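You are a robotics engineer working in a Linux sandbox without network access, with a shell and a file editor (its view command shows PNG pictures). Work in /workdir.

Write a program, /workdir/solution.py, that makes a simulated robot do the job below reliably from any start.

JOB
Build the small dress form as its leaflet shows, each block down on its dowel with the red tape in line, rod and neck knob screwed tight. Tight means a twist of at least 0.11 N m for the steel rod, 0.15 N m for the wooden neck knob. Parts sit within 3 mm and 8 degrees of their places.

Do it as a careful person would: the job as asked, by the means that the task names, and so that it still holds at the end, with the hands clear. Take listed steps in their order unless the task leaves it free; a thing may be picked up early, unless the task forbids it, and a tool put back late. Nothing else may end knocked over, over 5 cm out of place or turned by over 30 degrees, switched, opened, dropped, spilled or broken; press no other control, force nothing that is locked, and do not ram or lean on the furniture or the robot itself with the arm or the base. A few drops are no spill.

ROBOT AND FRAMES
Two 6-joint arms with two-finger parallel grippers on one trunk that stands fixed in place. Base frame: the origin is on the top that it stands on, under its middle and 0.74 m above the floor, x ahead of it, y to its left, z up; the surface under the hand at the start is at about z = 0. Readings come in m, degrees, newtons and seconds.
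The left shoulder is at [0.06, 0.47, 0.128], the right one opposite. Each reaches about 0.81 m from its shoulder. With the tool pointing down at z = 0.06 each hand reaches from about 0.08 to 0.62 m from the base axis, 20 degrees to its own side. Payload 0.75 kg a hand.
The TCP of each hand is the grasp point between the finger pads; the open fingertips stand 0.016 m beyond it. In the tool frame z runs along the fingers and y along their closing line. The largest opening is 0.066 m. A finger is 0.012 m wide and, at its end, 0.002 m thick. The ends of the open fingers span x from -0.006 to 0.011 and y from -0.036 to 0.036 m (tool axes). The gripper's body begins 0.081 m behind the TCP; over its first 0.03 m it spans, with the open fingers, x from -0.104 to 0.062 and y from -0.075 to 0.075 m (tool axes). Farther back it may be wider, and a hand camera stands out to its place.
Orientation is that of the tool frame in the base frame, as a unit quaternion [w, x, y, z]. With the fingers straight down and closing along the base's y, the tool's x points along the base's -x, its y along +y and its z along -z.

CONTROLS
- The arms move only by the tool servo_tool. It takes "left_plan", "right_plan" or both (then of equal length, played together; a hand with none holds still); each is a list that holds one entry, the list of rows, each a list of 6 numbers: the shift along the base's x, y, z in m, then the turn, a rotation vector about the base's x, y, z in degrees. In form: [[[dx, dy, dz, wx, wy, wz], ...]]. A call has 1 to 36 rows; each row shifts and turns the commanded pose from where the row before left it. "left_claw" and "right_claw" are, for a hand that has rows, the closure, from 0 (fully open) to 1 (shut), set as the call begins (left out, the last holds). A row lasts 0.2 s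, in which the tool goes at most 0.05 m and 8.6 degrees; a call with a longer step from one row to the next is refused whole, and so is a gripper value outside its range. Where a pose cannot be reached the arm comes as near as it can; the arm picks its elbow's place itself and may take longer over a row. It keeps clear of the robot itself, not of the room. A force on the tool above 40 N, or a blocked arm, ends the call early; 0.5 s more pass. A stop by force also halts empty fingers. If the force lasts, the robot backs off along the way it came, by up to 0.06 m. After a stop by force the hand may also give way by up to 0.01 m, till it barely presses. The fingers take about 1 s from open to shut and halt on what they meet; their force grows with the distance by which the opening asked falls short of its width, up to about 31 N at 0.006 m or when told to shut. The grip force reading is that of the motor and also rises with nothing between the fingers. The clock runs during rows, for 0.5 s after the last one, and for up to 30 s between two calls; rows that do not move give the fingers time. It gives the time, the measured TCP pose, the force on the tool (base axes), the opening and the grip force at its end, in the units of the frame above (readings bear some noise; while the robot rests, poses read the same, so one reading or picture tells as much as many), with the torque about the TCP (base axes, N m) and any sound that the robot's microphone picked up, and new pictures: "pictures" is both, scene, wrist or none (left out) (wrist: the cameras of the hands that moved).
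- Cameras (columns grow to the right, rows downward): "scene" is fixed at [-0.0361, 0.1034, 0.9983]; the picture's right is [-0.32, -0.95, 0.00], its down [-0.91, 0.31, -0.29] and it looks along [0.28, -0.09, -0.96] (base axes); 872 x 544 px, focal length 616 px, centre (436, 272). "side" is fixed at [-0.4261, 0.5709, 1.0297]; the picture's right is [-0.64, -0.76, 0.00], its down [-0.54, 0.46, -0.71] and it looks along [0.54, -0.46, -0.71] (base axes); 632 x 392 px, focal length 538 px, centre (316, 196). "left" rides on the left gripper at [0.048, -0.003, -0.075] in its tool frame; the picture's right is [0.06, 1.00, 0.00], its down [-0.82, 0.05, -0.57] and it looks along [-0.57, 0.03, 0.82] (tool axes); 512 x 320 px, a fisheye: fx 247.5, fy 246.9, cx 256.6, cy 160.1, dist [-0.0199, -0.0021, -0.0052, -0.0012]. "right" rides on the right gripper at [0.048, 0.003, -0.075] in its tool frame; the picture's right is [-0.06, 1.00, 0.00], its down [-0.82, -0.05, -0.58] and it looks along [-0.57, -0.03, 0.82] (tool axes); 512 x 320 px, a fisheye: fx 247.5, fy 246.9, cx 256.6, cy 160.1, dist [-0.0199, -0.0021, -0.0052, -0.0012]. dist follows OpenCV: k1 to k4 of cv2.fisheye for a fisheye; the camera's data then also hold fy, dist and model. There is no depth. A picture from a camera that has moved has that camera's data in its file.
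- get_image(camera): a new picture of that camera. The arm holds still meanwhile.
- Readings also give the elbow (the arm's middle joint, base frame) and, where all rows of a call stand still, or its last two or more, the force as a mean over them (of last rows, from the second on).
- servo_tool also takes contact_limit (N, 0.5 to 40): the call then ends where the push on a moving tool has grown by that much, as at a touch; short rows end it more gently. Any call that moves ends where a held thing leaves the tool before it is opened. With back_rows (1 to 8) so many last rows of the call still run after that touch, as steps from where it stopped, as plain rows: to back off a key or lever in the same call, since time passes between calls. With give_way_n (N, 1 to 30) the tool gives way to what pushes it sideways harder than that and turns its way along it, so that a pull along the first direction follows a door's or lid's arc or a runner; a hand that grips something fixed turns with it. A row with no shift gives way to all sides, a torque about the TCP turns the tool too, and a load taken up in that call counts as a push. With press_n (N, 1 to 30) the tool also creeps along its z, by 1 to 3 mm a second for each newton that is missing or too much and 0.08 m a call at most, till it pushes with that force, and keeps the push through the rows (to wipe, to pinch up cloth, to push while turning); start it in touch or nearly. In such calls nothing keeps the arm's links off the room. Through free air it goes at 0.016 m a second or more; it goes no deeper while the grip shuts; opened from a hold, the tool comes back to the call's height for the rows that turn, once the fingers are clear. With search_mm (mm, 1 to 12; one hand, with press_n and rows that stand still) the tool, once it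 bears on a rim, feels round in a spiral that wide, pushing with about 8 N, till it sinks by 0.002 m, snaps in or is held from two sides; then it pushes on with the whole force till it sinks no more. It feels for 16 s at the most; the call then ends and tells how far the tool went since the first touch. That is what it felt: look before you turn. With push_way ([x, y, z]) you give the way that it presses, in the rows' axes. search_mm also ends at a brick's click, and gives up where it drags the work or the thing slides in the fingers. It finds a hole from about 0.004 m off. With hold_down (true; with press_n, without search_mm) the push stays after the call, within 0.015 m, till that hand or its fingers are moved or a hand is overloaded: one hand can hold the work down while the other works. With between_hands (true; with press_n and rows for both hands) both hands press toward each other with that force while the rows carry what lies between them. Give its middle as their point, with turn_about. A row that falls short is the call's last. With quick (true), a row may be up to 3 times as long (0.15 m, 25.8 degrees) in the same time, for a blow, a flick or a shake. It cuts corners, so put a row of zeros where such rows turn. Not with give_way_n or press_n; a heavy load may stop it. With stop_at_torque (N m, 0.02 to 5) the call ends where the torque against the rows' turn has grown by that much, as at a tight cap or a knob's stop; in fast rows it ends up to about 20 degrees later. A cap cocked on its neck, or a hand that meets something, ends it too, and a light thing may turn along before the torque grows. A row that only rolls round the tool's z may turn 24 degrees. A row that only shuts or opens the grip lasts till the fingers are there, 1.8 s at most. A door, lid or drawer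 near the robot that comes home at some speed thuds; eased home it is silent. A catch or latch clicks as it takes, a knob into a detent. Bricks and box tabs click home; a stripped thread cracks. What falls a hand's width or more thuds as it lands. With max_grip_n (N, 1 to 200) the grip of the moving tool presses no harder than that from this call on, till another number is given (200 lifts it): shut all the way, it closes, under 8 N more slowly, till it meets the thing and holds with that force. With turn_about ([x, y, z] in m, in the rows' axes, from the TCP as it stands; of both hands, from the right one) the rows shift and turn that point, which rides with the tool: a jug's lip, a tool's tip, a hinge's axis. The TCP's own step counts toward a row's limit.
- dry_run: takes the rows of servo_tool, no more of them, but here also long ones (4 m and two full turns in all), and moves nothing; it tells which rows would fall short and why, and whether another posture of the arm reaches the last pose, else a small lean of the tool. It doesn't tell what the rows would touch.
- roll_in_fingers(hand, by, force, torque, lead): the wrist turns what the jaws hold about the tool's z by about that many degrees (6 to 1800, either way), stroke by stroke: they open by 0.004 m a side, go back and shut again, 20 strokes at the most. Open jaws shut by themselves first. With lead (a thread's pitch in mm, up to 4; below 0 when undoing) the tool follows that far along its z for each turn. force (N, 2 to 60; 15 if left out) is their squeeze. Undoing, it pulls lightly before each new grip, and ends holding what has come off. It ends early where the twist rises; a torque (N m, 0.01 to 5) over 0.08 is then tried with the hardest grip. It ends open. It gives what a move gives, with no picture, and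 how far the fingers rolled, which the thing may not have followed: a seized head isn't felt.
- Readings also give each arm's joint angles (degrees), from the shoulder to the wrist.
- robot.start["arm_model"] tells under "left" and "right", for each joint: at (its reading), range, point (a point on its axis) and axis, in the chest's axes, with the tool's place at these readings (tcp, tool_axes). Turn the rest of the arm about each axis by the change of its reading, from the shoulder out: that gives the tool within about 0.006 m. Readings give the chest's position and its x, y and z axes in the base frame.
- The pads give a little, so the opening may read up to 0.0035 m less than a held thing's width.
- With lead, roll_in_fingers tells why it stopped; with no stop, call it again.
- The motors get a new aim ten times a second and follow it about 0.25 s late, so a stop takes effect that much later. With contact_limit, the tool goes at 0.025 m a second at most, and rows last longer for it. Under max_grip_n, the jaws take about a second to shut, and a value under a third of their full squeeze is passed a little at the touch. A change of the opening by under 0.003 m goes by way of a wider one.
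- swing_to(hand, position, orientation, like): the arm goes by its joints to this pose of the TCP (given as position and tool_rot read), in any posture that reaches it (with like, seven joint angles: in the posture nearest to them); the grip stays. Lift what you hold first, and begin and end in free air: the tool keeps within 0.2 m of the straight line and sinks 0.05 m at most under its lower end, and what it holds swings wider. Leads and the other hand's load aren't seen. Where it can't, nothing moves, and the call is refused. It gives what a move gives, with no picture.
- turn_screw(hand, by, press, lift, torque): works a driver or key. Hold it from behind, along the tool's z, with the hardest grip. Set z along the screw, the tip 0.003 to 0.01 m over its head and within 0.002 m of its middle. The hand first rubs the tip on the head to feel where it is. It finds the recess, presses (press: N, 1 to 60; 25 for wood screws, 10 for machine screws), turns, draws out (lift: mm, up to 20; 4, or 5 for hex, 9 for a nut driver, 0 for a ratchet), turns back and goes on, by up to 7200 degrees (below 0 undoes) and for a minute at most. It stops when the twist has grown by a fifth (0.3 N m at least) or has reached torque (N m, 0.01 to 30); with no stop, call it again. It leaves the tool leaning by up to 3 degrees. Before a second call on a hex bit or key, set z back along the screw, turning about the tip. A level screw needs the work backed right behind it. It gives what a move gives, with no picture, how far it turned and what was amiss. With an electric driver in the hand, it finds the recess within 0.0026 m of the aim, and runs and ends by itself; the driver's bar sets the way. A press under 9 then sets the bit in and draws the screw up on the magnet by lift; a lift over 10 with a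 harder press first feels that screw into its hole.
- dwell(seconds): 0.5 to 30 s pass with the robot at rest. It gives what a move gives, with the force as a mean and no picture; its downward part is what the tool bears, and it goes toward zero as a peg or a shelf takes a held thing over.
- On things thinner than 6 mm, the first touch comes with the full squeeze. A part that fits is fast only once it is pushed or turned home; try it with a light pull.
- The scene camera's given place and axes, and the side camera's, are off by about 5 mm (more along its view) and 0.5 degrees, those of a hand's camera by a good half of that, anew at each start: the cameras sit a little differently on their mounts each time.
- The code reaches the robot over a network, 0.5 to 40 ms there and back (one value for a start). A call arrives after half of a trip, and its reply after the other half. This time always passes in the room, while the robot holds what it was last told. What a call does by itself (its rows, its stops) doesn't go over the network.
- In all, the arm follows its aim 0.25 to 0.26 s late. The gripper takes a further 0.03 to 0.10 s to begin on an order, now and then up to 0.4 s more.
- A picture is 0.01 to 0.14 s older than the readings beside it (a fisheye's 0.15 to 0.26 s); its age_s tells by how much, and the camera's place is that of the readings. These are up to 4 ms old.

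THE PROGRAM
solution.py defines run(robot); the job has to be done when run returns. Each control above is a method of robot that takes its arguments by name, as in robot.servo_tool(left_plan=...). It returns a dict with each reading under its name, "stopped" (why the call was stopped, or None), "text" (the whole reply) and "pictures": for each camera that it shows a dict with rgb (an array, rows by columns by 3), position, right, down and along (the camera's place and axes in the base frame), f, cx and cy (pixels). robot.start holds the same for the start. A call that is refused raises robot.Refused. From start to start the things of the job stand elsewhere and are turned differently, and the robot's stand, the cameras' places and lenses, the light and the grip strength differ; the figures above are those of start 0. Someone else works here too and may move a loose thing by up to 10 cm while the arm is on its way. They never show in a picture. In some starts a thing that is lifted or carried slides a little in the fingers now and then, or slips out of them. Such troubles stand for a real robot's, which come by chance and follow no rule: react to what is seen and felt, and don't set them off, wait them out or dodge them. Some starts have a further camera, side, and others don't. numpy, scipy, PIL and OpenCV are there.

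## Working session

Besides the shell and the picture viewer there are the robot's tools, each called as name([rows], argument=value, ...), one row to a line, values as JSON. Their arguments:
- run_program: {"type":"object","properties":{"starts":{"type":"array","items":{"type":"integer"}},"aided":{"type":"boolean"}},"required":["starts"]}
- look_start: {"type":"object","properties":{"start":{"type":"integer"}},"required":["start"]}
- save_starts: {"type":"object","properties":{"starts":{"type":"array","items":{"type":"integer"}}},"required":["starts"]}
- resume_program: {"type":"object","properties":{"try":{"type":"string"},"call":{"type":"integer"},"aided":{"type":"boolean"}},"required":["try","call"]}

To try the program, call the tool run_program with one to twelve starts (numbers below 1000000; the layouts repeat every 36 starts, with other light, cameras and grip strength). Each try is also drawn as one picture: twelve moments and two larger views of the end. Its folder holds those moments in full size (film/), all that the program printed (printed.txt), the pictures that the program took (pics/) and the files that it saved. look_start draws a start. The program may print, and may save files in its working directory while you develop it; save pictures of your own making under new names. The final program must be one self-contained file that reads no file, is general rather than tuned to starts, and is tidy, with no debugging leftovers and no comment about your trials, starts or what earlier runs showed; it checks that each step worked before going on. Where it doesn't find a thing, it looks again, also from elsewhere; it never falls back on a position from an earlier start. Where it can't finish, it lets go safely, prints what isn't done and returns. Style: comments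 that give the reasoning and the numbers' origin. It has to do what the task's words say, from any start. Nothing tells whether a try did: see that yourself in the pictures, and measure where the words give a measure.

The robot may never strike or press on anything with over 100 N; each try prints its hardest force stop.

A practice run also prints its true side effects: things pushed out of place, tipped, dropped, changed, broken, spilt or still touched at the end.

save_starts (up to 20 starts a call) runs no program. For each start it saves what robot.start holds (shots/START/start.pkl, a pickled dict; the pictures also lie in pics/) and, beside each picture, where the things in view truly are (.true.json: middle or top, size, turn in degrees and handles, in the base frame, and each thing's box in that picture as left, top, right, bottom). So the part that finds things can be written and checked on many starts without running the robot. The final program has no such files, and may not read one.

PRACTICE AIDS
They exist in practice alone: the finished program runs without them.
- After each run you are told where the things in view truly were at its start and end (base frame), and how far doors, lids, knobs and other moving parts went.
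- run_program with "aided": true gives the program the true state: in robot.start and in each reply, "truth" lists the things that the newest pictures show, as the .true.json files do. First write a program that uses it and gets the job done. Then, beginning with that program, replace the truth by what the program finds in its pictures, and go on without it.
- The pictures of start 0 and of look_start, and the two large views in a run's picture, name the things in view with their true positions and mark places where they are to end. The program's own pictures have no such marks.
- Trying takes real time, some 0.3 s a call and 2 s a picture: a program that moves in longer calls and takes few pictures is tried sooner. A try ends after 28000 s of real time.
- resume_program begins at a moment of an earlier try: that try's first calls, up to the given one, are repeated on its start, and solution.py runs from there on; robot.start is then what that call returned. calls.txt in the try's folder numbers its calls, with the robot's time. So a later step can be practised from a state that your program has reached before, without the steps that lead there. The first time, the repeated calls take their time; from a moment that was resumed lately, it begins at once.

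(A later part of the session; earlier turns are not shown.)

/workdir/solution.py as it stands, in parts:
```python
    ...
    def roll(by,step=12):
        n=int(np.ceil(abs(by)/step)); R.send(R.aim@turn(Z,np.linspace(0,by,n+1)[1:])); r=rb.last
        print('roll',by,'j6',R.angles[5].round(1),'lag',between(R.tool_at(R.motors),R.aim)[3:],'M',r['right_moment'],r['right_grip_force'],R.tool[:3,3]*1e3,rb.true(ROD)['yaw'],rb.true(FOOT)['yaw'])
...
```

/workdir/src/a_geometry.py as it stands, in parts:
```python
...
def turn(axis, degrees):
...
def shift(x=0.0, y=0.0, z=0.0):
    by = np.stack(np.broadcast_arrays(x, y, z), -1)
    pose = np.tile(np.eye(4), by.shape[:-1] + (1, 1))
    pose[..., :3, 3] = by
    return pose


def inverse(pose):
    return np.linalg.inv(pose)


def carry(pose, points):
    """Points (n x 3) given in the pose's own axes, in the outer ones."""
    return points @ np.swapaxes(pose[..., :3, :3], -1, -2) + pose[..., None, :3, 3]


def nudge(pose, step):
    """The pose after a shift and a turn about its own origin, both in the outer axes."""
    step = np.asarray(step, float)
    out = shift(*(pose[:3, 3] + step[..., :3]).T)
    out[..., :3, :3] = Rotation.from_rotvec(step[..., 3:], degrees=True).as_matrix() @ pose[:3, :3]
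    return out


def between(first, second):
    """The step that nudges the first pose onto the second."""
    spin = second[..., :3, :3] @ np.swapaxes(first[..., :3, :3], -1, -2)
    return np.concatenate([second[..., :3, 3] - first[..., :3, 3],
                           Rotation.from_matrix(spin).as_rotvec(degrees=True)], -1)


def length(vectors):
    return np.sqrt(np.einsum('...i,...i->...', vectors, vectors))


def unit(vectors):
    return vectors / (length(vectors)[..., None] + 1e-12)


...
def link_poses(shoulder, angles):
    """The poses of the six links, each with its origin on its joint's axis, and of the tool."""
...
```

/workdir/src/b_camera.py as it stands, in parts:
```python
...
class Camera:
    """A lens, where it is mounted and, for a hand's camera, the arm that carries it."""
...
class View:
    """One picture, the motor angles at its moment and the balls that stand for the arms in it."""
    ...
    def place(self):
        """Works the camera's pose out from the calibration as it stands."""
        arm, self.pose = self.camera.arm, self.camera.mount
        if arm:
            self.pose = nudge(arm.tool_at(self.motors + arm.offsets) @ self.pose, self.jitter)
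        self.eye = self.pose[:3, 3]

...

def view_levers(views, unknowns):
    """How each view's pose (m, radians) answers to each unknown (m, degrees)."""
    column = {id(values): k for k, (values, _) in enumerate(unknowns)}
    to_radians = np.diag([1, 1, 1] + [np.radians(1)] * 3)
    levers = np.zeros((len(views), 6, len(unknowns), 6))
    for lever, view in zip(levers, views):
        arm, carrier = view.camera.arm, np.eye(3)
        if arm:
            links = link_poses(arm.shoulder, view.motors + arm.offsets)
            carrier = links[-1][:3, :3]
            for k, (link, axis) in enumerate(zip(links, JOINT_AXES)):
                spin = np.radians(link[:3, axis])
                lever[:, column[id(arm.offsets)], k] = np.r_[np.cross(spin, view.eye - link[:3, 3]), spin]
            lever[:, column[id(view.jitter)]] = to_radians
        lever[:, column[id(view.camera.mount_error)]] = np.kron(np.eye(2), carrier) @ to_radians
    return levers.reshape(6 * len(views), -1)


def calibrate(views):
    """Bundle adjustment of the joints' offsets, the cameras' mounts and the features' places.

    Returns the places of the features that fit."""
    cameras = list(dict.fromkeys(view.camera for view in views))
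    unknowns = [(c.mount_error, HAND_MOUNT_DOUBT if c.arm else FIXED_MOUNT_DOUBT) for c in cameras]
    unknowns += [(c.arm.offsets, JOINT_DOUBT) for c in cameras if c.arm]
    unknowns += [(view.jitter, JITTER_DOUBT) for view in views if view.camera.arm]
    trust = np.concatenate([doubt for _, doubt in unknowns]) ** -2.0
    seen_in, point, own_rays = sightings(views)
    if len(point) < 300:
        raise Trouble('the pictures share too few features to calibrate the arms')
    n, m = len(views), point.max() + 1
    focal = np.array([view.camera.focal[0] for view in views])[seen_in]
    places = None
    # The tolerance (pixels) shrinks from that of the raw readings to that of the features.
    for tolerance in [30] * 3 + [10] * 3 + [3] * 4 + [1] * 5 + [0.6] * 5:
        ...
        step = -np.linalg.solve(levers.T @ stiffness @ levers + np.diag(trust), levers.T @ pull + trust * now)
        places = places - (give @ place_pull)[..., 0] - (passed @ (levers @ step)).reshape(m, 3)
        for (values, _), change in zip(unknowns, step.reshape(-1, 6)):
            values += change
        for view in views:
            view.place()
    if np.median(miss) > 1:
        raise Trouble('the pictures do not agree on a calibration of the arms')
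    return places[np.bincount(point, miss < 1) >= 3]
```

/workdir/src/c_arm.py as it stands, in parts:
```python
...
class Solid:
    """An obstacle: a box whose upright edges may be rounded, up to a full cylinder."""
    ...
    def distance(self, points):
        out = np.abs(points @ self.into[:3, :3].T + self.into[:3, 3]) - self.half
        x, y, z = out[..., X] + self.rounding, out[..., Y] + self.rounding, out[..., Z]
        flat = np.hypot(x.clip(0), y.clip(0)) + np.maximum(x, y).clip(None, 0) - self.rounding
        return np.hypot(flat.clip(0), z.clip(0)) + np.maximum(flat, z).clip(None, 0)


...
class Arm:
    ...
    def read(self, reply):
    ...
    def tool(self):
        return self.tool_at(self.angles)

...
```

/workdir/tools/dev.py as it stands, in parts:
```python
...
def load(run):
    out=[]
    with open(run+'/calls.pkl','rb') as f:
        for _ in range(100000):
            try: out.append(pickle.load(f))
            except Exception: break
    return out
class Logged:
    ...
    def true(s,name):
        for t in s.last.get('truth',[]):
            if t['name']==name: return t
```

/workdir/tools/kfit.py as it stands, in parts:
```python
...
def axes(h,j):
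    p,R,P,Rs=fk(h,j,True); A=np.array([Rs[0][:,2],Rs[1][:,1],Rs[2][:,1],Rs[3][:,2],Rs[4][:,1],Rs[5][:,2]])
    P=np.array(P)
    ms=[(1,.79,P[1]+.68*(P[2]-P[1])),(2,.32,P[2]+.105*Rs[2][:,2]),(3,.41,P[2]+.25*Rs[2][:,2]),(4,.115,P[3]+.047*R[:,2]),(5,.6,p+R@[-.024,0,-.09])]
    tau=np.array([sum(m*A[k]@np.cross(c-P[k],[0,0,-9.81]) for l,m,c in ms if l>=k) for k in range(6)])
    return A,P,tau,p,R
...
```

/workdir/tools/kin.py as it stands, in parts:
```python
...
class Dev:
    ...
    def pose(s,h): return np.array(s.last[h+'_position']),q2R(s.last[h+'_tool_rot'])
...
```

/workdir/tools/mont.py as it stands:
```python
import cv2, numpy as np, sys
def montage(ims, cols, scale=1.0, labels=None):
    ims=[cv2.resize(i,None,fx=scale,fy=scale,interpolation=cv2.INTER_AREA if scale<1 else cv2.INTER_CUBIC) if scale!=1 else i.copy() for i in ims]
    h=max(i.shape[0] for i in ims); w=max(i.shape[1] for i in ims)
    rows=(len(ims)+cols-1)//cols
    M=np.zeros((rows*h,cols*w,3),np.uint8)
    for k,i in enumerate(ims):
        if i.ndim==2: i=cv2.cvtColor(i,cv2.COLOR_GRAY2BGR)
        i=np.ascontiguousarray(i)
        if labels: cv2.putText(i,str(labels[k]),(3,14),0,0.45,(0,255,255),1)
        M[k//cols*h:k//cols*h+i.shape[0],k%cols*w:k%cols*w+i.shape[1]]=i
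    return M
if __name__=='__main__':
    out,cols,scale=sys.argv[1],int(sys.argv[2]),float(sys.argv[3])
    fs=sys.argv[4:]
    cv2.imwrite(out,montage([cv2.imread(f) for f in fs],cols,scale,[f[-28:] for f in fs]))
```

View /workdir/v/a.png

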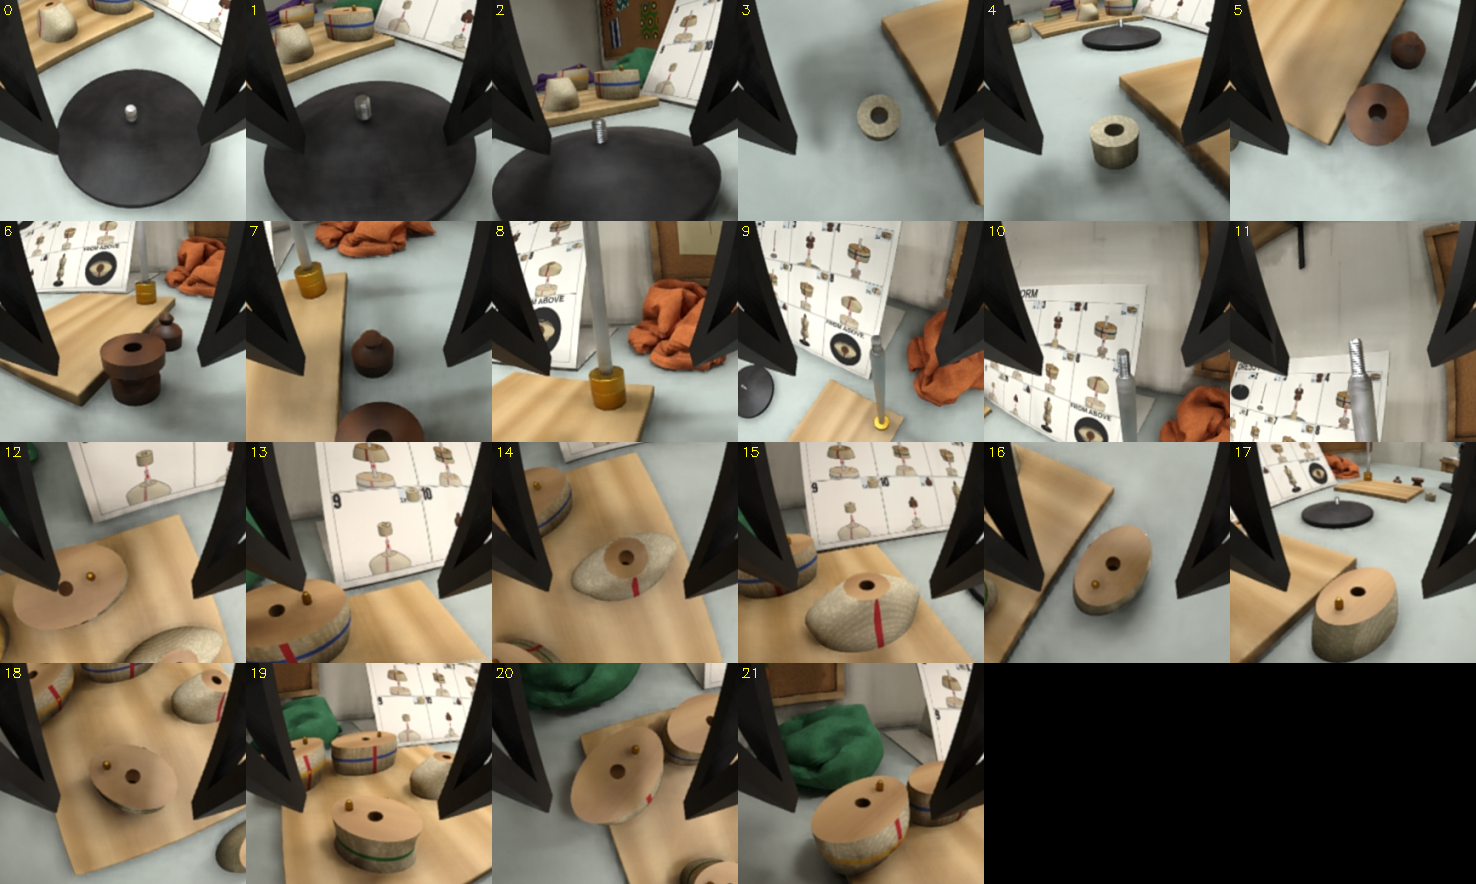

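```bash
cd /workdir; sed -n 1,60p tools/cam.py | grep -n "def \|return" | head -20; cat > tools/lay.py <<'EOF'
import sys; sys.path.insert(0,'/workdir/tools')
import numpy as np,json,glob
def truth(n):
    T={}
    for f in glob.glob(f'/workdir/shots/{n}/pics/*.true.json'):
        d=json.load(open(f));d=d if isinstance(d,list) else d.get('things',d)
        for t in d: T[t['name']]=t
    return T
if __name__=='__main__':
  from ph import *
  g=np.stack(np.meshgrid(np.arange(.05,.45,.005),np.arange(-.3,.3,.005),[.005],indexing='ij'),-1).reshape(-1,3)
  for n in range(36):
    T=truth(n);S=lambda t:Solid(shift(*t['centre'][:2])@turn(Z,t['yaw']),t['size'][:2]+[1])
    R=np.array([.06,-.47]);L=-R*[-1,1]
    free=np.min([S(T[b]).distance(g) for b in('stem board','block board')]+[length(g[:,:2])-.055,T['dress form leaflet']['centre'][0]-.1-g[:,0]],0)-.064
    f=np.array(T[FOOT]['centre'][:2])
    from scipy.ndimage import label
    lab=label((free>.012).reshape(80,-1))[0].ravel();ok=np.where(lab>0)[0];k=lab[ok[np.argmin(length(g[ok,:2]-f))]];ok=(lab==k)&(length(g[:,:2])>.19)
    d=length(g[ok,:2]-R);b=g[ok][d.argmin()]
    dr=lambda nm,s=R:round(float(np.linalg.norm(T[nm]['centre'][:2]-s)),2) if nm in T else None
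    print(n,'foot',f.round(2).tolist(),T[FOOT]['tilt'],dr(FOOT),dr(FOOT,L),'best',b[:2].round(2).tolist(),d.min().round(2),'rod',dr(ROD),'knob',dr(KNOB),'neck',dr(NECK),'riser',dr(RISER),'blocksL',[dr(k,L) for k in T if k.endswith(' block')],'leaf',round(T['dress form leaflet']['centre'][0]-.1,2))
EOF
python3 tools/lay.py
```

```text
2:def camR(p): return np.array([p['right'],p['down'],p['along']]).T
3:def proj_c(p,X):
7:        return np.stack([p['f']*X[...,0]*d+p['cx'],p['fy']*X[...,1]*d+p['cy']],-1)
8:    return np.stack([p['f']*X[...,0]/X[...,2]+p['cx'],p['f']*X[...,1]/X[...,2]+p['cy']],-1)
9:def proj(p,X): return proj_c(p,(np.asarray(X)-p['position'])@camR(p))
10:def ray_c(p,uv):
16:        return np.stack([x/d*np.sin(t),y/d*np.sin(t),np.cos(t)],-1)
17:    v=np.stack([x,y,np.ones_like(x)],-1);return v/np.linalg.norm(v,axis=-1,keepdims=True)
18:def ray(p,uv): return ray_c(p,uv)@camR(p).T
19:def tri(os,ds):
20:    A=sum(np.eye(3)-np.outer(d,d) for d in ds);b=sum((np.eye(3)-np.outer(d,d))@o for o,d in zip(os,ds));return np.linalg.solve(A,b)
21:def shot(s): return pickle.load(open(f'/workdir/shots/{s}/start.pkl','rb'))
22:def truth(s):
26:    return T
0 foot [0.28, -0.04] 0 0.48 0.55 best [0.06, -0.3] 0.17 rod 0.34 knob 0.25 neck 0.24 riser 0.19 blocksL [0.45, 0.32, 0.28, 0.33, 0.4] leaf 0.43
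1 foot [0.26, 0.02] 0 0.53 0.5 best [0.06, -0.3] 0.17 rod 0.36 knob 0.28 neck 0.43 riser 0.33 blocksL [0.42, 0.22, 0.26, 0.32, 0.36] leaf 0.43
2 foot [0.14, 0.08] 0 0.56 0.39 best [0.19, -0.0] 0.48 rod 0.36 knob 0.42 neck 0.35 riser 0.62 blocksL [0.35, 0.16, 0.18, 0.28, 0.26] leaf 0.38
3 foot [0.25, 0.0] 0 0.51 0.5 best [0.18, -0.05] 0.43 rod 0.32 knob 0.29 neck 0.19 riser 0.37 blocksL [0.39, 0.22, 0.2, 0.3, 0.31] leaf 0.38
4 foot [0.24, 0.08] 0 0.58 0.43 best [0.19, -0.0] 0.48 rod 0.39 knob 0.23 neck 0.41 riser 0.32 blocksL [0.39, 0.18, 0.24, 0.29, 0.34] leaf 0.43
5 foot [0.2, -0.02] 0 0.47 0.51 best [0.18, -0.05] 0.43 rod 0.29 knob 0.3 neck 0.25 riser 0.28 blocksL [0.35, 0.2, 0.22, 0.26, 0.31] leaf 0.32
6 foot [0.14, -0.03] 0 0.45 0.51 best [0.18, -0.05] 0.44 rod 0.29 knob 0.38 neck 0.31 riser 0.18 blocksL [0.33, 0.17, 0.3, 0.26, 0.39] leaf 0.33
7 foot [0.28, -0.07] 0 0.46 0.58 best [0.06, -0.3] 0.17 rod 0.3 knob 0.16 neck 0.29 riser 0.18 blocksL [0.42, 0.22, 0.32, 0.33, 0.37] leaf 0.38
8 foot [0.19, -0.08] 0 0.42 0.56 best [0.06, -0.3] 0.17 rod 0.29 knob 0.23 neck 0.21 riser 0.37 blocksL [0.41, 0.17, 0.25, 0.31, 0.4] leaf 0.38
9 foot [0.17, -0.14] 0 0.35 0.62 best [0.06, -0.3] 0.17 rod 0.28 knob 0.41 neck 0.25 riser 0.22 blocksL [0.49, 0.36, 0.6, 0.38, 0.36] leaf 0.38
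10 foot [0.25, -0.0] 0 0.5 0.51 best [0.18, -0.05] 0.43 rod 0.32 knob 0.25 neck 0.41 riser 0.18 blocksL [0.38, 0.26, 0.21, 0.3, 0.37] leaf 0.38
11 foot [0.17, -0.01] 0 0.47 0.49 best [0.18, -0.05] 0.43 rod 0.32 knob 0.28 neck 0.34 riser 0.51 blocksL [0.38, 0.3, 0.46, 0.28, 0.24] leaf 0.38
12 foot [0.25, -0.03] 0 0.48 0.54 best [0.19, -0.04] 0.45 rod 0.34 knob 0.22 neck 0.33 riser 0.62 blocksL [0.38, 0.19, 0.24, 0.3, 0.31] leaf 0.38
13 foot [0.21, -0.13] 0 0.37 0.61 best [0.06, -0.3] 0.17 rod 0.3 knob 0.38 neck 0.27 riser 0.3 blocksL [0.42, 0.32, 0.41, 0.63, 0.48] leaf 0.44
14 foot [0.29, -0.07] 0 0.46 0.59 best [0.06, -0.3] 0.17 rod 0.34 knob 0.16 neck 0.27 riser 0.29 blocksL [0.44, 0.28, 0.34, 0.38, 0.26] leaf 0.43
15 foot [0.21, -0.08] 0 0.42 0.57 best [0.06, -0.3] 0.17 rod 0.32 knob 0.56 neck 0.15 riser 0.21 blocksL [0.49, 0.29, 0.65, 0.4, 0.43] leaf 0.43
16 foot [0.28, 0.04] 0 0.55 0.49 best [0.06, -0.3] 0.17 rod 0.42 knob 0.39 neck 0.49 riser 0.41 blocksL [0.43, 0.23, 0.54, 0.37, 0.37] leaf 0.47Traceback (most recent call last):
  File "/workdir/tools/lay.py", line 15, in <module>
    free=np.min([S(T[b]).distance(g) for b in('stem board','block board')]+[length(g[:,:2])-.055,T['dress form leaflet']['centre'][0]-.1-g[:,0]],0)-.064
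                   ~^^^
KeyError: 'block board'
```

```bash
cd /workdir; python3 -c "
import pickle,sys,cv2,numpy as np
sys.path.insert(0,'tools')
from mont import montage
L=pickle.load(open('runs/005_start0/log.pkl','rb'))
ims=[p['rgb'][::-1,::-1,::-1] for d in L for c,p in d['pictures'].items() if c in('left','right')]
def crop(i,x,y,r):
    x=int((x%246)/.85+110);y=int((y%221)/.85+30);return cv2.resize((255*(cv2.getRectSubPix(np.ascontiguousarray(ims[i]),(2*r,2*r),(x,y))/255)**.7).astype(np.uint8),(360,360),interpolation=cv2.INTER_CUBIC)
cv2.imwrite('v/a.png',montage([crop(6,140,360,60),crop(7,372,354,35),crop(4,1122,38,55),crop(11,1358,375,55),crop(15,862,610,75),crop(17,1355,612,65),crop(19,378,835,62),crop(19,364,755,45),crop(21,860,825,70),crop(2,617,80,35),crop(8,608,385,40),crop(4,1114,140,40)],4))
"
```

```text
(no output)
```

View /workdir/v/a.png

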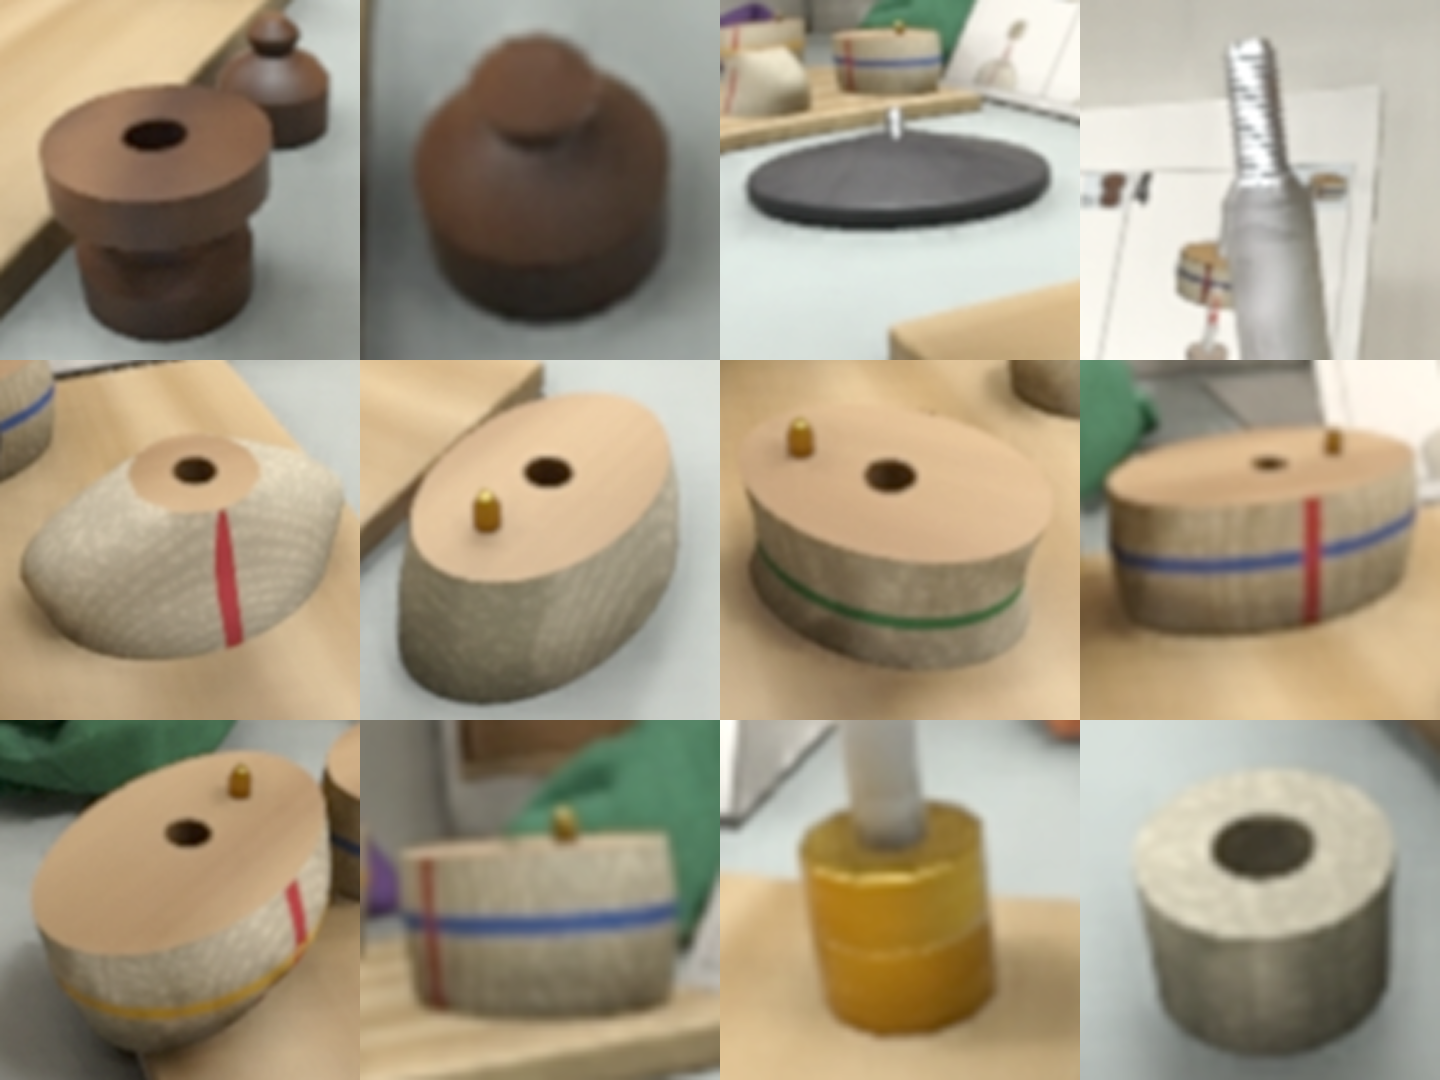

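```bash
cd /workdir; cat > src/d_parts.py <<'EOF'
# --------------------------------------------------------------------------------- the parts

BORE = 0.0055  # radius
DOWEL = np.array([(0, 2.5), (3, 2.5), (5.5, 2.5), (8, 1.2)]) / 1000  # height and radius
DOWEL_X, TAPE_HALF, BAND_HALF = 0.02, 0.002, 0.0015


class Shape:
    """A part's form, with z along its bore from its underside and, for a block, x toward its dowel.

    The profile lists rings (mm): height and radius, or height, half length, half depth and the y of
    the middle. From it come short edges that may show in a picture, spots of known material and
    balls for the clearance checks."""

    def __init__(self, profile, material, band=None, dowel=False):
        rings = np.array(profile) / 1000
        self.is_block = rings.shape[1] == 4
        self.rings = rings if self.is_block else np.c_[rings, rings[:, 1], 0 * rings[:, 1]]
        self.height, self.radius, self.depth = self.rings[:, :3].max(0)
        self.material, self.top = material, self.height + dowel * DOWEL[-1, 0]
        self.edges, self.spots = [], {}
        stripes = [band[1] / 1000 + side * BAND_HALF for side in (-1, 1)] if band else []
        levels = np.unique(np.r_[rings[:, 0], stripes])
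        levels = np.unique(np.concatenate([np.linspace(a, b, int((b - a) / 0.006) + 2)
                                           for a, b in zip(levels, levels[1:])]))
        skin = self.ring(levels)
        if skin[-1, 1] > 2 * BORE:
            skin = np.vstack([(0, BORE, BORE, 0), skin, (self.height, BORE, BORE, 0)])
        faces = self.add_skin(skin, stripes)
        if self.is_block:
            self.spots['wood'], faces = faces[[0, -1]], faces[1:-1]
            self.spots['red'] = self.meridian(levels, 0)[:, [0, 2]]
            self.edges += [(self.meridian(levels, side * TAPE_HALF), True) for side in (-1, 1)]
        if band:
            row = np.searchsorted(levels, band[1] / 1000) - 1
            self.spots[band[0]], faces = faces[row], np.delete(faces, row, 0)
        if dowel:
            self.add_skin(np.c_[DOWEL, DOWEL[:, 1], 0 * DOWEL[:, 1]], [], (DOWEL_X, 0, self.height))
        # What is thinner than the bore is bare steel, which mirrors whatever is around it.
        self.spots[material] = faces[length(faces[..., 0, :2]) > 1.5 * BORE]
        self.drawn = np.concatenate([np.broadcast_to(drawn, e.shape[:-2]).ravel() for e, drawn in self.edges])
        self.edges = np.concatenate([e.reshape(-1, 4, 3) for e, _ in self.edges])
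        self.balls = self.cover()

    def ring(self, z):
        return np.stack([np.interp(z, self.rings[:, 0], column) for column in self.rings.T], -1)

    def add_skin(self, rings, stripes, origin=(0, 0, 0)):
        """Adds a mesh's edges as middle, span and the normals on both sides; returns its faces."""
        around = np.linspace(0, 2 * np.pi, 4 * int(3 + 200 * rings[:, 1].max()) + 1)
        z, a, b, y = rings.T[..., None]
        mesh = np.stack([a * np.cos(around), y + b * np.sin(around), z + 0 * around], -1) + origin
        hoop, rib = np.diff(mesh, axis=1), np.diff(mesh, axis=0)
        normal = unit(np.cross(hoop[1:] + hoop[:-1], rib[:, 1:] + rib[:, :-1]))
        cap = np.broadcast_to((0.0, 0.0, 1.0), normal[:1].shape)
        below, above = np.vstack([-cap, normal]), np.vstack([normal, cap])
        middle = mesh[:, :-1] + hoop / 2
        drawn = ((below * above).sum(-1) < 0.6) | np.isin(z, stripes)
        drawn[[0, -1]] = True
        self.edges.append((np.stack([middle, hoop, below, above], 2), drawn))
        self.edges.append((np.stack([(mesh[:-1] + rib / 2)[:, 1:], rib[:, 1:], normal,
                                     np.roll(normal, -1, 1)], 2), False))
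        return np.stack([(middle[1:] + middle[:-1]) / 2, normal], 2)

    def meridian(self, levels, x):
        """Edges down the front, where the tape runs."""
        z, _, b, y = self.ring(levels).T
        line = np.c_[x + 0 * z, y - b, z]
        span = np.diff(line, axis=0)
        normal = unit(np.cross((1, 0, 0), span))
        return np.stack([line[:-1] + span / 2, span, normal, normal], 1)

    def cover(self):
        """Balls just inside the skin."""
        size, balls = min(0.007, 0.4 * self.depth), []
        for z, a, b, y in self.ring(np.linspace(size, self.height - size, int(self.height / 0.014) + 1)):
            around = np.linspace(0, 2 * np.pi, 4 * int(a / 0.012) or 1, endpoint=False)
            a, b = max(a - size, 0), max(b - size, 0)
            balls += [(a * np.cos(k), y + b * np.sin(k), z, size) for k in around]
        return np.array(balls)

    def contains(self, points):
        """Whether the points lie more than a hair inside."""
        _, a, b, y = np.moveaxis(self.ring(points[..., Z]), -1, 0)
        return ((np.hypot(points[..., X] / a, (points[..., Y] - y) / b) < 0.96)
                & (np.abs(2 * points[..., Z] - self.height) < self.height - 0.001))


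class Part:
    def __init__(self, name, *form, **marks):
        self.name, self.shape = name, Shape(*form, **marks)
        self.pose = None

    @property
    def middle(self):
        return (self.pose @ shift(z=self.shape.height / 2))[:3, 3]


def leaflet_parts():
    """The parts in the leaflet's order, with their profiles as measured in calibrated pictures."""
    return [
        Part('foot', [(0, 64), (6, 64), (9, 61), (14, 38), (22, 12), (22.1, 4), (34, 4)], 'black'),
        Part('rod', [(0, 12.8), (22, 12.8), (22.1, 5), (254, 5), (258, 3), (274, 3)], 'brass'),
        Part('riser', [(0, 15), (8, 15), (12, 10), (20, 10), (24, 19), (32, 19)], 'walnut'),
        Part('hip block', [(0, 43, 26, 0), (10, 45, 27, 0), (20, 46, 28, 0), (30, 45.5, 27.5, 0), (38, 44.5, 27, 0)],
             'linen', band=('blue', 20), dowel=True),
        Part('high hip block', [(0, 44.5, 27, 0), (11, 42, 26, 0), (22, 38, 24, 0), (32, 34.5, 23, 0)],
             'linen', dowel=True),
        Part('waist block', [(0, 34.5, 23, 0), (12, 31, 21, 0), (24, 32, 21, 0), (35, 34.5, 23, 0)],
             'linen', band=('green', 16), dowel=True),
        Part('bust block', [(0, 34.5, 23, 0), (11, 37, 26, 0), (22, 40, 27.5, 0), (34, 41, 27, 0), (45, 41.5, 25.5, 0)],
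             'linen', band=('yellow', 24), dowel=True),
        Part('shoulder block', [(0, 41.5, 25.5, 0), (8, 44, 24, 0), (16, 46, 22, 0), (24, 42, 19, 0), (32, 28, 16, 0), (38, 15, 14, 0)], 'linen'),
        Part('neck piece', [(0, 13.5), (18, 13.5)], 'linen'),
        Part('neck knob', [(0, 14), (10, 14), (15, 11), (19, 4), (21, 4), (25, 6.5), (29, 2)], 'walnut')]


EOF
cat > src/e_sight.py <<'EOF'
# ---------------------------------------------------------------- fitting a part to pictures

# Materials as log(red / green), log(blue / green) and log(brightness), each against the table top.
COLOURS = {'table': (0, 0, 0), 'wood': (0.33, -0.42, -0.1), 'linen': (0.12, -0.2, -0.3),
           'walnut': (0.45, -0.2, -1.2), 'black': (0.05, 0.05, -1.4), 'brass': (0.35, -1.3, -0.6),
           'red': (0.9, -0.05, -0.8), 'blue': (-0.1, 0.25, -0.8), 'green': (-0.3, -0.35, -0.8),
           'yellow': (0.27, -0.7, -0.5)}


def in_sight(view, shape, pose, points, others):
    """Which of a part's points are in the picture and not behind itself, the others or an arm."""
    places = carry(pose, points)
    toward, distance = unit(view.eye - places), length(view.eye - places)
    seen = (np.abs(view.pixels(places) / view.camera.size - 0.5) < 0.49).all(1)
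    steps = np.array([0.002, 0.005, 0.009, 0.014, 0.02, 0.028, 0.04])[:, None]
    seen &= ~shape.contains(points[:, None] + steps * (toward @ pose[:3, :3])[:, None]).any(1)
    for other in others:
        nearest = ((other.middle - places) * toward).sum(1)
        if length(places + nearest[:, None] * toward - other.middle).min(initial=1) < 0.07:
            along = np.maximum(nearest[:, None] + np.linspace(-0.045, 0.045, 10), 0.003)
            probes = carry(inverse(other.pose), places[:, None] + along[..., None] * toward[:, None])
            seen &= ~other.shape.contains(probes).any(1)
    balls = view.screens[:, :3] - view.eye
    along = np.clip(-toward @ balls.T, 0, distance[:, None])
    square = (balls ** 2).sum(1) + along * (along + 2 * toward @ balls.T)
    return seen & (square > (view.screens[:, 3] + 0.001) ** 2).all(1)


def picked(view, pixels):
    flat = pixels.reshape(len(pixels), -1, 2).astype(np.float32)
    colours = cv2.remap(view.rgb, flat, None, cv2.INTER_LINEAR, borderMode=cv2.BORDER_REPLICATE)
    return colours.reshape(pixels.shape[:-1] + (3,)).astype(np.float32)


def edge_evidence(view, shape, pose, others, reach):
    """Looks across each edge that should show, `reach` pixels to either side.

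    Gives for each edge: its weight, its shift (pixels) per shift and turn of the part about its
    middle and, step by step, the strength (0 to 1) and exact offset of a colour change there."""
    toward = carry(inverse(pose), view.eye[None]) - shape.edges[:, 0]
    facing = (shape.edges[:, 2:] @ toward[..., None])[..., 0] > 0
    edges = shape.edges[np.where(shape.drawn, facing.any(1), facing[:, 0] != facing[:, 1])]
    edges = edges[in_sight(view, shape, pose, edges[:, 0], others)]
    if not len(edges):
        return None
    places, span = carry(pose, edges[:, 0]), edges[:, 1] @ pose[:3, :3].T
    pixels = view.pixels(places + 1e-4 * np.eye(4, 3)[:, None])
    pixels, slopes = pixels[3], (pixels[:3] - pixels[3]) / 1e-4
    along = np.einsum('ink,ni->nk', slopes, span)
    size = length(along)
    across = unit(along)[:, ::-1] * [1, -1]
    push = np.einsum('ink,nk->ni', slopes, across)
    lever = np.c_[push, np.radians(np.cross(places - (pose @ shift(z=shape.height / 2))[:3, 3], push))]
    offsets = np.arange(-reach - 2, reach + 3)
    lanes = unit(along)[:, None] * (np.clip(size, 2, 8)[:, None] * np.linspace(-0.4, 0.4, 4))[..., None]
    colours = picked(view, (pixels[:, None] + offsets[:, None] * across[:, None])[:, :, None] + lanes[:, None])
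    # Hue counts more than brightness, which shadows and the weave change as well.
    colours = colours @ np.float32([[0.33, 1.6, 0.8], [0.33, -1.6, 0.8], [0.33, 0, -1.6]])
    mean = colours.mean(2)
    change = length(mean[:, 2:] - mean[:, :-2])
    before, here, after = change[:, :-2], change[:, 1:-1], change[:, 2:]
    askew = length(colours[:, 2:-2, 3] - colours[:, 2:-2, 0]) * 2.5 / np.clip(size, 2, 8)[:, None]
    strength = here ** 2 / (here ** 2 + 4 * askew ** 2 + (5 + 0.06 * mean[:, 2:-2, 0]) ** 2)
    strength *= (here > before) & (here >= after)
    exact = offsets[2:-2] + np.clip(0.5 * (after - before) / (2 * here - before - after + 1e-6), -1, 1)
    return np.minimum(size, 6) / 6, lever, strength, exact


def fit(shape, pose, views, doubt, others=(), rounds=4):
    """Lays the part's edges over those in the pictures. Returns the pose and the share that match.

    doubt is how far off the given pose may be: shifts and turns about the part's middle, in the
    base's axes. The first round searches that range at random; the later ones only refine."""
    lift = shift(z=shape.height / 2)
    given = middle = pose @ lift
    doubt, dice = np.maximum(doubt, 1e-6), np.random.default_rng(0)
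    for k in range(rounds):
        sharpest = max(view.camera.focal[0] / length(view.eye - middle[:3, 3]) for view in views)
        reach = 5 if k else int(np.clip(4 + 2.5 * doubt[:3].max() * sharpest, 6, 40))
        found = [edge_evidence(view, shape, middle @ inverse(lift), others, reach) for view in views]
        if not any(found):
            return pose, 0.0
        weight, lever, strength, exact = (np.concatenate(c) for c in zip(*filter(None, found)))
        rows, step = np.arange(len(weight)), np.zeros(6)
        for spread in () if k else (1, 0.4, 0.15):
            blur = max(1.0, 0.12 * spread * reach)
            pull = np.pad(cv2.GaussianBlur(strength, (0, 1), blur) * 2.5 * blur, ((0, 0), (1, 1))).clip(0, 1)
            tries = step + np.r_[np.zeros((1, 6)), dice.normal(size=(300, 6)) * doubt * spread]
            columns = np.clip(tries @ lever.T + reach + 1.5, 0, 2 * reach + 2).astype(int)
            step = tries[np.argmax(pull[rows, columns] @ weight / weight.sum() - 0.002 * length(tries / doubt) ** 2)]
        for blur in (1.5, 1.2, 1.0, 1.0):
            match = strength * np.exp(-0.5 * ((exact - (lever @ step)[:, None]) / blur) ** 2)
            best = match.argmax(1)
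            trusted = lever.T * weight * match[rows, best] / 0.5 ** 2
            step = np.linalg.solve(trusted @ lever + np.diag(doubt ** -2),
                                   trusted @ exact[rows, best] - between(given, middle) / doubt ** 2)
        middle = nudge(middle, step)
    return middle @ inverse(lift), match[rows, best] @ weight / (weight.sum() + 2)


def tints(rgb):
    logs = np.log(rgb + 8.0)
    return np.stack([logs[..., 0] - logs[..., 1], logs[..., 2] - logs[..., 1], logs.mean(-1)], -1)


EOF
cat > tools/ph.py <<'EOF'
import sys,pickle,glob; sys.path.insert(0,'/workdir/tools')
from dev import *
for f in sorted(glob.glob('/workdir/src/*.py')): exec(compile(open(f).read(),f,'exec'))
from mont import montage
np.set_printoptions(suppress=True,linewidth=200,precision=1)
MM=np.array([1e3,1e3,1e3,1,1,1])
FOOT,ROD,RISER,KNOB,NECK='dress form foot','steel rod','turned wooden riser','wooden neck knob','neck piece'
LONG={'foot':FOOT,'rod':ROD,'riser':RISER,'neck knob':KNOB}
def true_pose(part,T):
    t=T.get(LONG.get(part.name,part.name))
    return None if t is None else shift(*t['centre'])@turn(Z,t['yaw'])@shift(z=-t['size'][2]/2)
def screens(arms,cam):
    b=np.vstack([a.balls(laden=False) for a in arms])
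    if cam.arm: b=b[length(b[:,:3]-(cam.arm.tool@cam.mount)[:3,3])>b[:,3]+.012]
    return b
def overlay(view,shape,pose,others=(),size=240,margin=1.25,flip=True):
    toward = carry(inverse(pose), view.eye[None]) - shape.edges[:, 0]
    facing = (shape.edges[:, 2:] @ toward[..., None])[..., 0] > 0
    e = shape.edges[np.where(shape.drawn, facing.any(1), facing[:, 0] != facing[:, 1])]
    ok=in_sight(view, shape, pose, e[:, 0], others)
    p=view.pixels(carry(pose,e[:,0]));q=np.clip(p,0,view.camera.size);c=(q.max(0)+q.min(0))/2;r=max((q.max(0)-q.min(0)).max()/2*margin,10);s=size/2/r*(-1 if flip and view.camera.arm else 1)
    M=np.array([[s,0,size/2-s*c[0]],[0,s,size/2-s*c[1]]])
    im=cv2.warpAffine(np.uint8(255*(view.rgb[...,::-1]/255)**.75),M,(size,size),flags=cv2.INTER_CUBIC)
    for x in (p[ok]-c)*s+size/2: cv2.circle(im,tuple(np.int32(x*16).tolist()),10,(255,0,255),-1,cv2.LINE_AA,4)
    return im
def old_views(n):
    s0=pickle.load(open(f'/workdir/shots/{n}/start.pkl','rb'))
    class RB: start=s0
    A={h:Arm(RB,h) for h in('left','right')};cams={h:a.camera for h,a in A.items()};cams['scene']=Camera('scene',s0['pictures']['scene'])
    off,mounts,P,jit=pickle.load(open(f'/workdir/runs/006_start{n}/cal.pkl','rb'))
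    for h in A: A[h].offsets=off[h]
    for c in cams: cams[c].mount_error=between(cams[c].given_mount,mounts[c])
    L=pickle.load(open(f'/workdir/runs/006_start{n}/log.pkl','rb'))[:73]
    if n==0: L+=[d for d in pickle.load(open('/workdir/runs/005_start0/log.pkl','rb')) if d['cam'] in A]
    V=[]
    for d,j in zip(L,jit):
        for a in A.values(): a.read(d)
        c=cams[d['cam']];v=View(c,d['pictures'][d['cam']]['rgb'],screens(A.values(),c));v.jitter=j;v.place();v.truth={t['name']:t for t in d.get('truth',[])};V.append(v)
    return A,V
EOF
cat > tools/t_fit.py <<'EOF'
from ph import *
from lay import truth
A,V=old_views(0);T=truth(0);P=leaflet_parts()
for p in P: p.pose=true_pose(p,T)
ims=[]
for p in P:
    oth=[o for o in P if o is not p];out=[]
    for nm,vs in(('L',V[:36]),('R',V[36:72]),('closeR',V[73:85]),('closeL',V[85:])):
        t=time.time();q,s=fit(p.shape,p.pose,vs,[.003]*3+[.01,.01,5*p.shape.is_block],oth);out+=[nm+vs[0].camera.name[0],(between(p.pose,q)*MM)[[0,1,2,5]],round(s,2)]
        if nm=='R': qq=q
    print(p.name[:8],len(p.shape.edges),*out)
    vs=sorted(V[36:72],key=lambda v:length(v.pixels(p.middle)-v.camera.centre))[:2]
    ims+=[overlay(v,p.shape,qq,oth) for v in vs]
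cv2.imwrite('/workdir/v/a.png',montage(ims,6))
EOF
cd tools; time python3 t_fit.py
```

```text
foot 1140 Lr [-0.7  4.   2.2  0. ] 0.82 Rl [ 0.   2.9  1.1 -0. ] 0.82 closeRr [-0.9  4.1  1.7 -0. ] 0.71 closeLl [0.4 1.9 0.5 0. ] 0.72
rod 1940 Lr [-0.   4.1  0.6  0. ] 0.65 Rl [ 0.2  3.7 -0.1  0. ] 0.54 closeRr [-0.5  3.7 -0.8  0. ] 0.57 closeLl [ 2.1 -0.  -0.2 -0. ] 0.34
riser 504 Lr [-0.3  3.8 -0.2  0. ] 0.57 Rl [ 0.6  1.2 -2.4 -0. ] 0.48 closeRr [-0.6  3.2 -0.8  0. ] 0.62 closeLl [ 0.8  0.6 -1.8  0. ] 0.34
hip bloc 1304 Lr [-1.9  3.   0.5 -0.1] 0.65 Rl [-1.8  3.4  0.5 -0.1] 0.64 closeRr [-2.2  2.1  0.7 -0.2] 0.58 closeLl [-4.4  3.4 -2.  -7.4] 0.08
high hip 844 Lr [-0.4  3.5  1.3 -0.6] 0.73 Rl [0.2 2.8 0.5 0.1] 0.72 closeRr [-0.7  1.6  2.1  0.4] 0.52 closeLl [ 0.6  2.9 -0.3 -0.3] 0.69
waist bl 930 Lr [-0.8  3.7 -0.   0.4] 0.52 Rl [-0.3  3.2 -0.1  1.3] 0.48 closeRr [-0.8 -1.4  1.9 -1.2] 0.36 closeLl [-0.9  2.8 -0.1  0.5] 0.49
bust blo 1204 Lr [ 0.8  4.8  0.3 -1. ] 0.56 Rl [0.7 4.6 0.5 0.5] 0.57 closeRr [-0.5  2.   0.9 -1.5] 0.53 closeLl [0.3 4.3 0.6 0.1] 0.46
shoulder 1122 Lr [-0.6  2.5  1.5 -1.2] 0.61 Rl [-0.2  3.4  0.7  0.1] 0.62 closeRr [-0.2  2.1  1.  -3.2] 0.56 closeLl [-0.1  3.5  0.4  0.7] 0.48
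neck pie 220 Lr [-0.3  3.9 -0.1 -0. ] 0.69 Rl [ 0.3  2.4 -1.7 -0. ] 0.66 closeRr [-0.7  4.4 -0.5  0. ] 0.79 closeLl [ 1.   0.2 -2.5  0. ] 0.48
neck kno 300 Lr [-0.6  3.9  0.6 -0. ] 0.53 Rl [ 0.8  1.  -2.2  0. ] 0.4 closeRr [-0.4  3.2 -0.9 -0. ] 0.56 closeLl [ 0.9  0.6 -2.1  0. ] 0.26
real	0m8.376s
user	0m11.241s
sys	0m0.239s
```

```bash
cd /workdir/tools; cat > t_base.py <<'EOF'
import ph,sys
from ph import *
from lay import truth
src=open('/workdir/src/b_camera.py').read()
src=src[src.index('def view_levers'):]
src=src.replace("            lever[:, column[id(view.jitter)]] = to_radians","            lever[:, column[id(view.jitter)]] = to_radians\n            lever[:3,column[id(arm.base)],:3]=np.eye(3)")
src=src.replace("    trust = np.con","    unknowns += [(c.arm.base,[BD]*6) for c in cameras if c.arm]\n    trust = np.con").replace("    return places[np","    print('cost',np.log1p((miss/.6)**2).sum().round(1),'prior',(trust*now**2).sum().round(1),'med',np.median(miss).round(3))\n    return places[np")
exec(src,ph.__dict__)
n=int(sys.argv[1]);A,V=old_views(n);V=V[:72:2]+[V[72]];T=truth(n);P=leaflet_parts()
for p in P: p.pose=true_pose(p,T)
P=[p for p in P if p.pose is not None]
for a in A.values():
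    a.base=np.zeros(6);a.tool_at=(lambda a:lambda q:link_poses(a.shoulder+a.base[:3],q)[-1])(a)
for ph.BD in(1e-6,.004):
    ph.calibrate(V)
    for h,a in A.items(): print(h,a.offsets.round(2).tolist(),a.base[:3]*1e3,a.camera.mount_error*MM*[1,1,1,10,10,10])
    for p in P[::2]:
        print('  ',p.name[:5],*[(between(p.pose,fit(p.shape,p.pose,vs,[.003]*3+[.01,.01,5*p.shape.is_block],[o for o in P if o is not p])[0])*MM)[:3] for vs in(V[:18],V[18:36])])
EOF
python3 t_base.py 0; python3 t_base.py 20
```

```text
cost 5978.9 prior 69.0 med 0.268
left [-0.03, -0.38, 0.55, 0.41, 0.04, 2.14] [-0.  0. -0.] [-1.1  1.1  0.1 -1.6  0.6  0.3]
right [-1.37, -0.07, 0.25, 4.56, -0.12, -1.74] [ 0. -0.  0.] [-3.   3.   4.8 -0.9  0.  -0.5]
   foot [-0.8  3.6  2.9] [-0.3  2.8  1.9]
   riser [0.2 2.5 0. ] [ 0.4  1.1 -1. ]
   high  [-0.8  3.1  1.4] [-0.2  2.6  0.7]
   bust  [0.4 5.  0.3] [0.3 4.5 0.6]
   neck  [-0.2  3.3  0.7] [ 0.2  2.1 -0.4]
cost 5970.2 prior 53.0 med 0.267
left [-0.07, -0.08, 0.19, 0.35, 0.04, 2.1] [-0.6  2.6 -0.4] [-1.2  0.9  0.9 -1.9  0.7  0.3]
right [-1.28, 0.15, 0.11, 4.57, -0.17, -1.7] [ 0.2 -1.6  0.5] [-3.   3.5  5.2 -0.6  0.2 -0.4]
   foot [-1.1  3.3  1.8] [-0.5  2.9  0.8]
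   riser [ 0.2  1.9 -0.7] [ 0.2  0.8 -1.7]
   high  [-1.3  2.9  0.3] [-0.6  3.  -0.7]
   bust  [-0.   5.2 -1.1] [ 0.2  5.1 -1.1]
   neck  [-0.4  2.7 -0.3] [-0.   2.2 -1. ]
cost 6366.3 prior 54.0 med 0.299
left [0.84, -0.53, -0.11, -2.78, 0.88, 0.33] [ 0. -0.  0.] [-0.7 -0.4  3.   3.9 -0.1  0.1]
right [1.25, 0.03, -0.38, -4.31, 1.55, 1.52] [-0.  0. -0.] [ 2.7  2.6 -4.1  3.2  0.5  0.1]
   foot [-2.3 -2.7  3.4] [-2.1 -3.2  3.5]
   riser [-3.2 -2.8  1.6] [-2.9 -2.2  1.6]
   high  [-3.2 -3.   2. ] [-3.2 -1.9  1.4]
   bust  [-3.3 -3.   1.8] [-4.3 -2.7  2.7]
   neck  [-2.9 -2.8  1.4] [-2.6 -2.9  0.4]
cost 6360.5 prior 49.4 med 0.3
left [0.77, -0.53, 0.01, -2.75, 0.87, 0.35] [ 0.3 -1.2  1.7] [-0.6 -0.3  2.9  4.  -0.4  0.1]
right [1.12, -0.19, -0.27, -4.33, 1.58, 1.49] [-1.5  0.8 -0.5] [ 2.7  2.3 -4.3  3.   0.3  0.1]
   foot [-2.6 -3.   4.5] [-2.5 -3.7  4.7]
   riser [-3.9 -3.1  2.4] [-3.6 -2.6  2.5]
   high  [-2.9 -3.3  3.4] [-3.  -2.4  3.1]
   bust  [-3.  -3.9  3.5] [-4.2 -3.6  4.5]
   neck  [-3.4 -2.8  2.3] [-3.1 -3.1  1.5]
```

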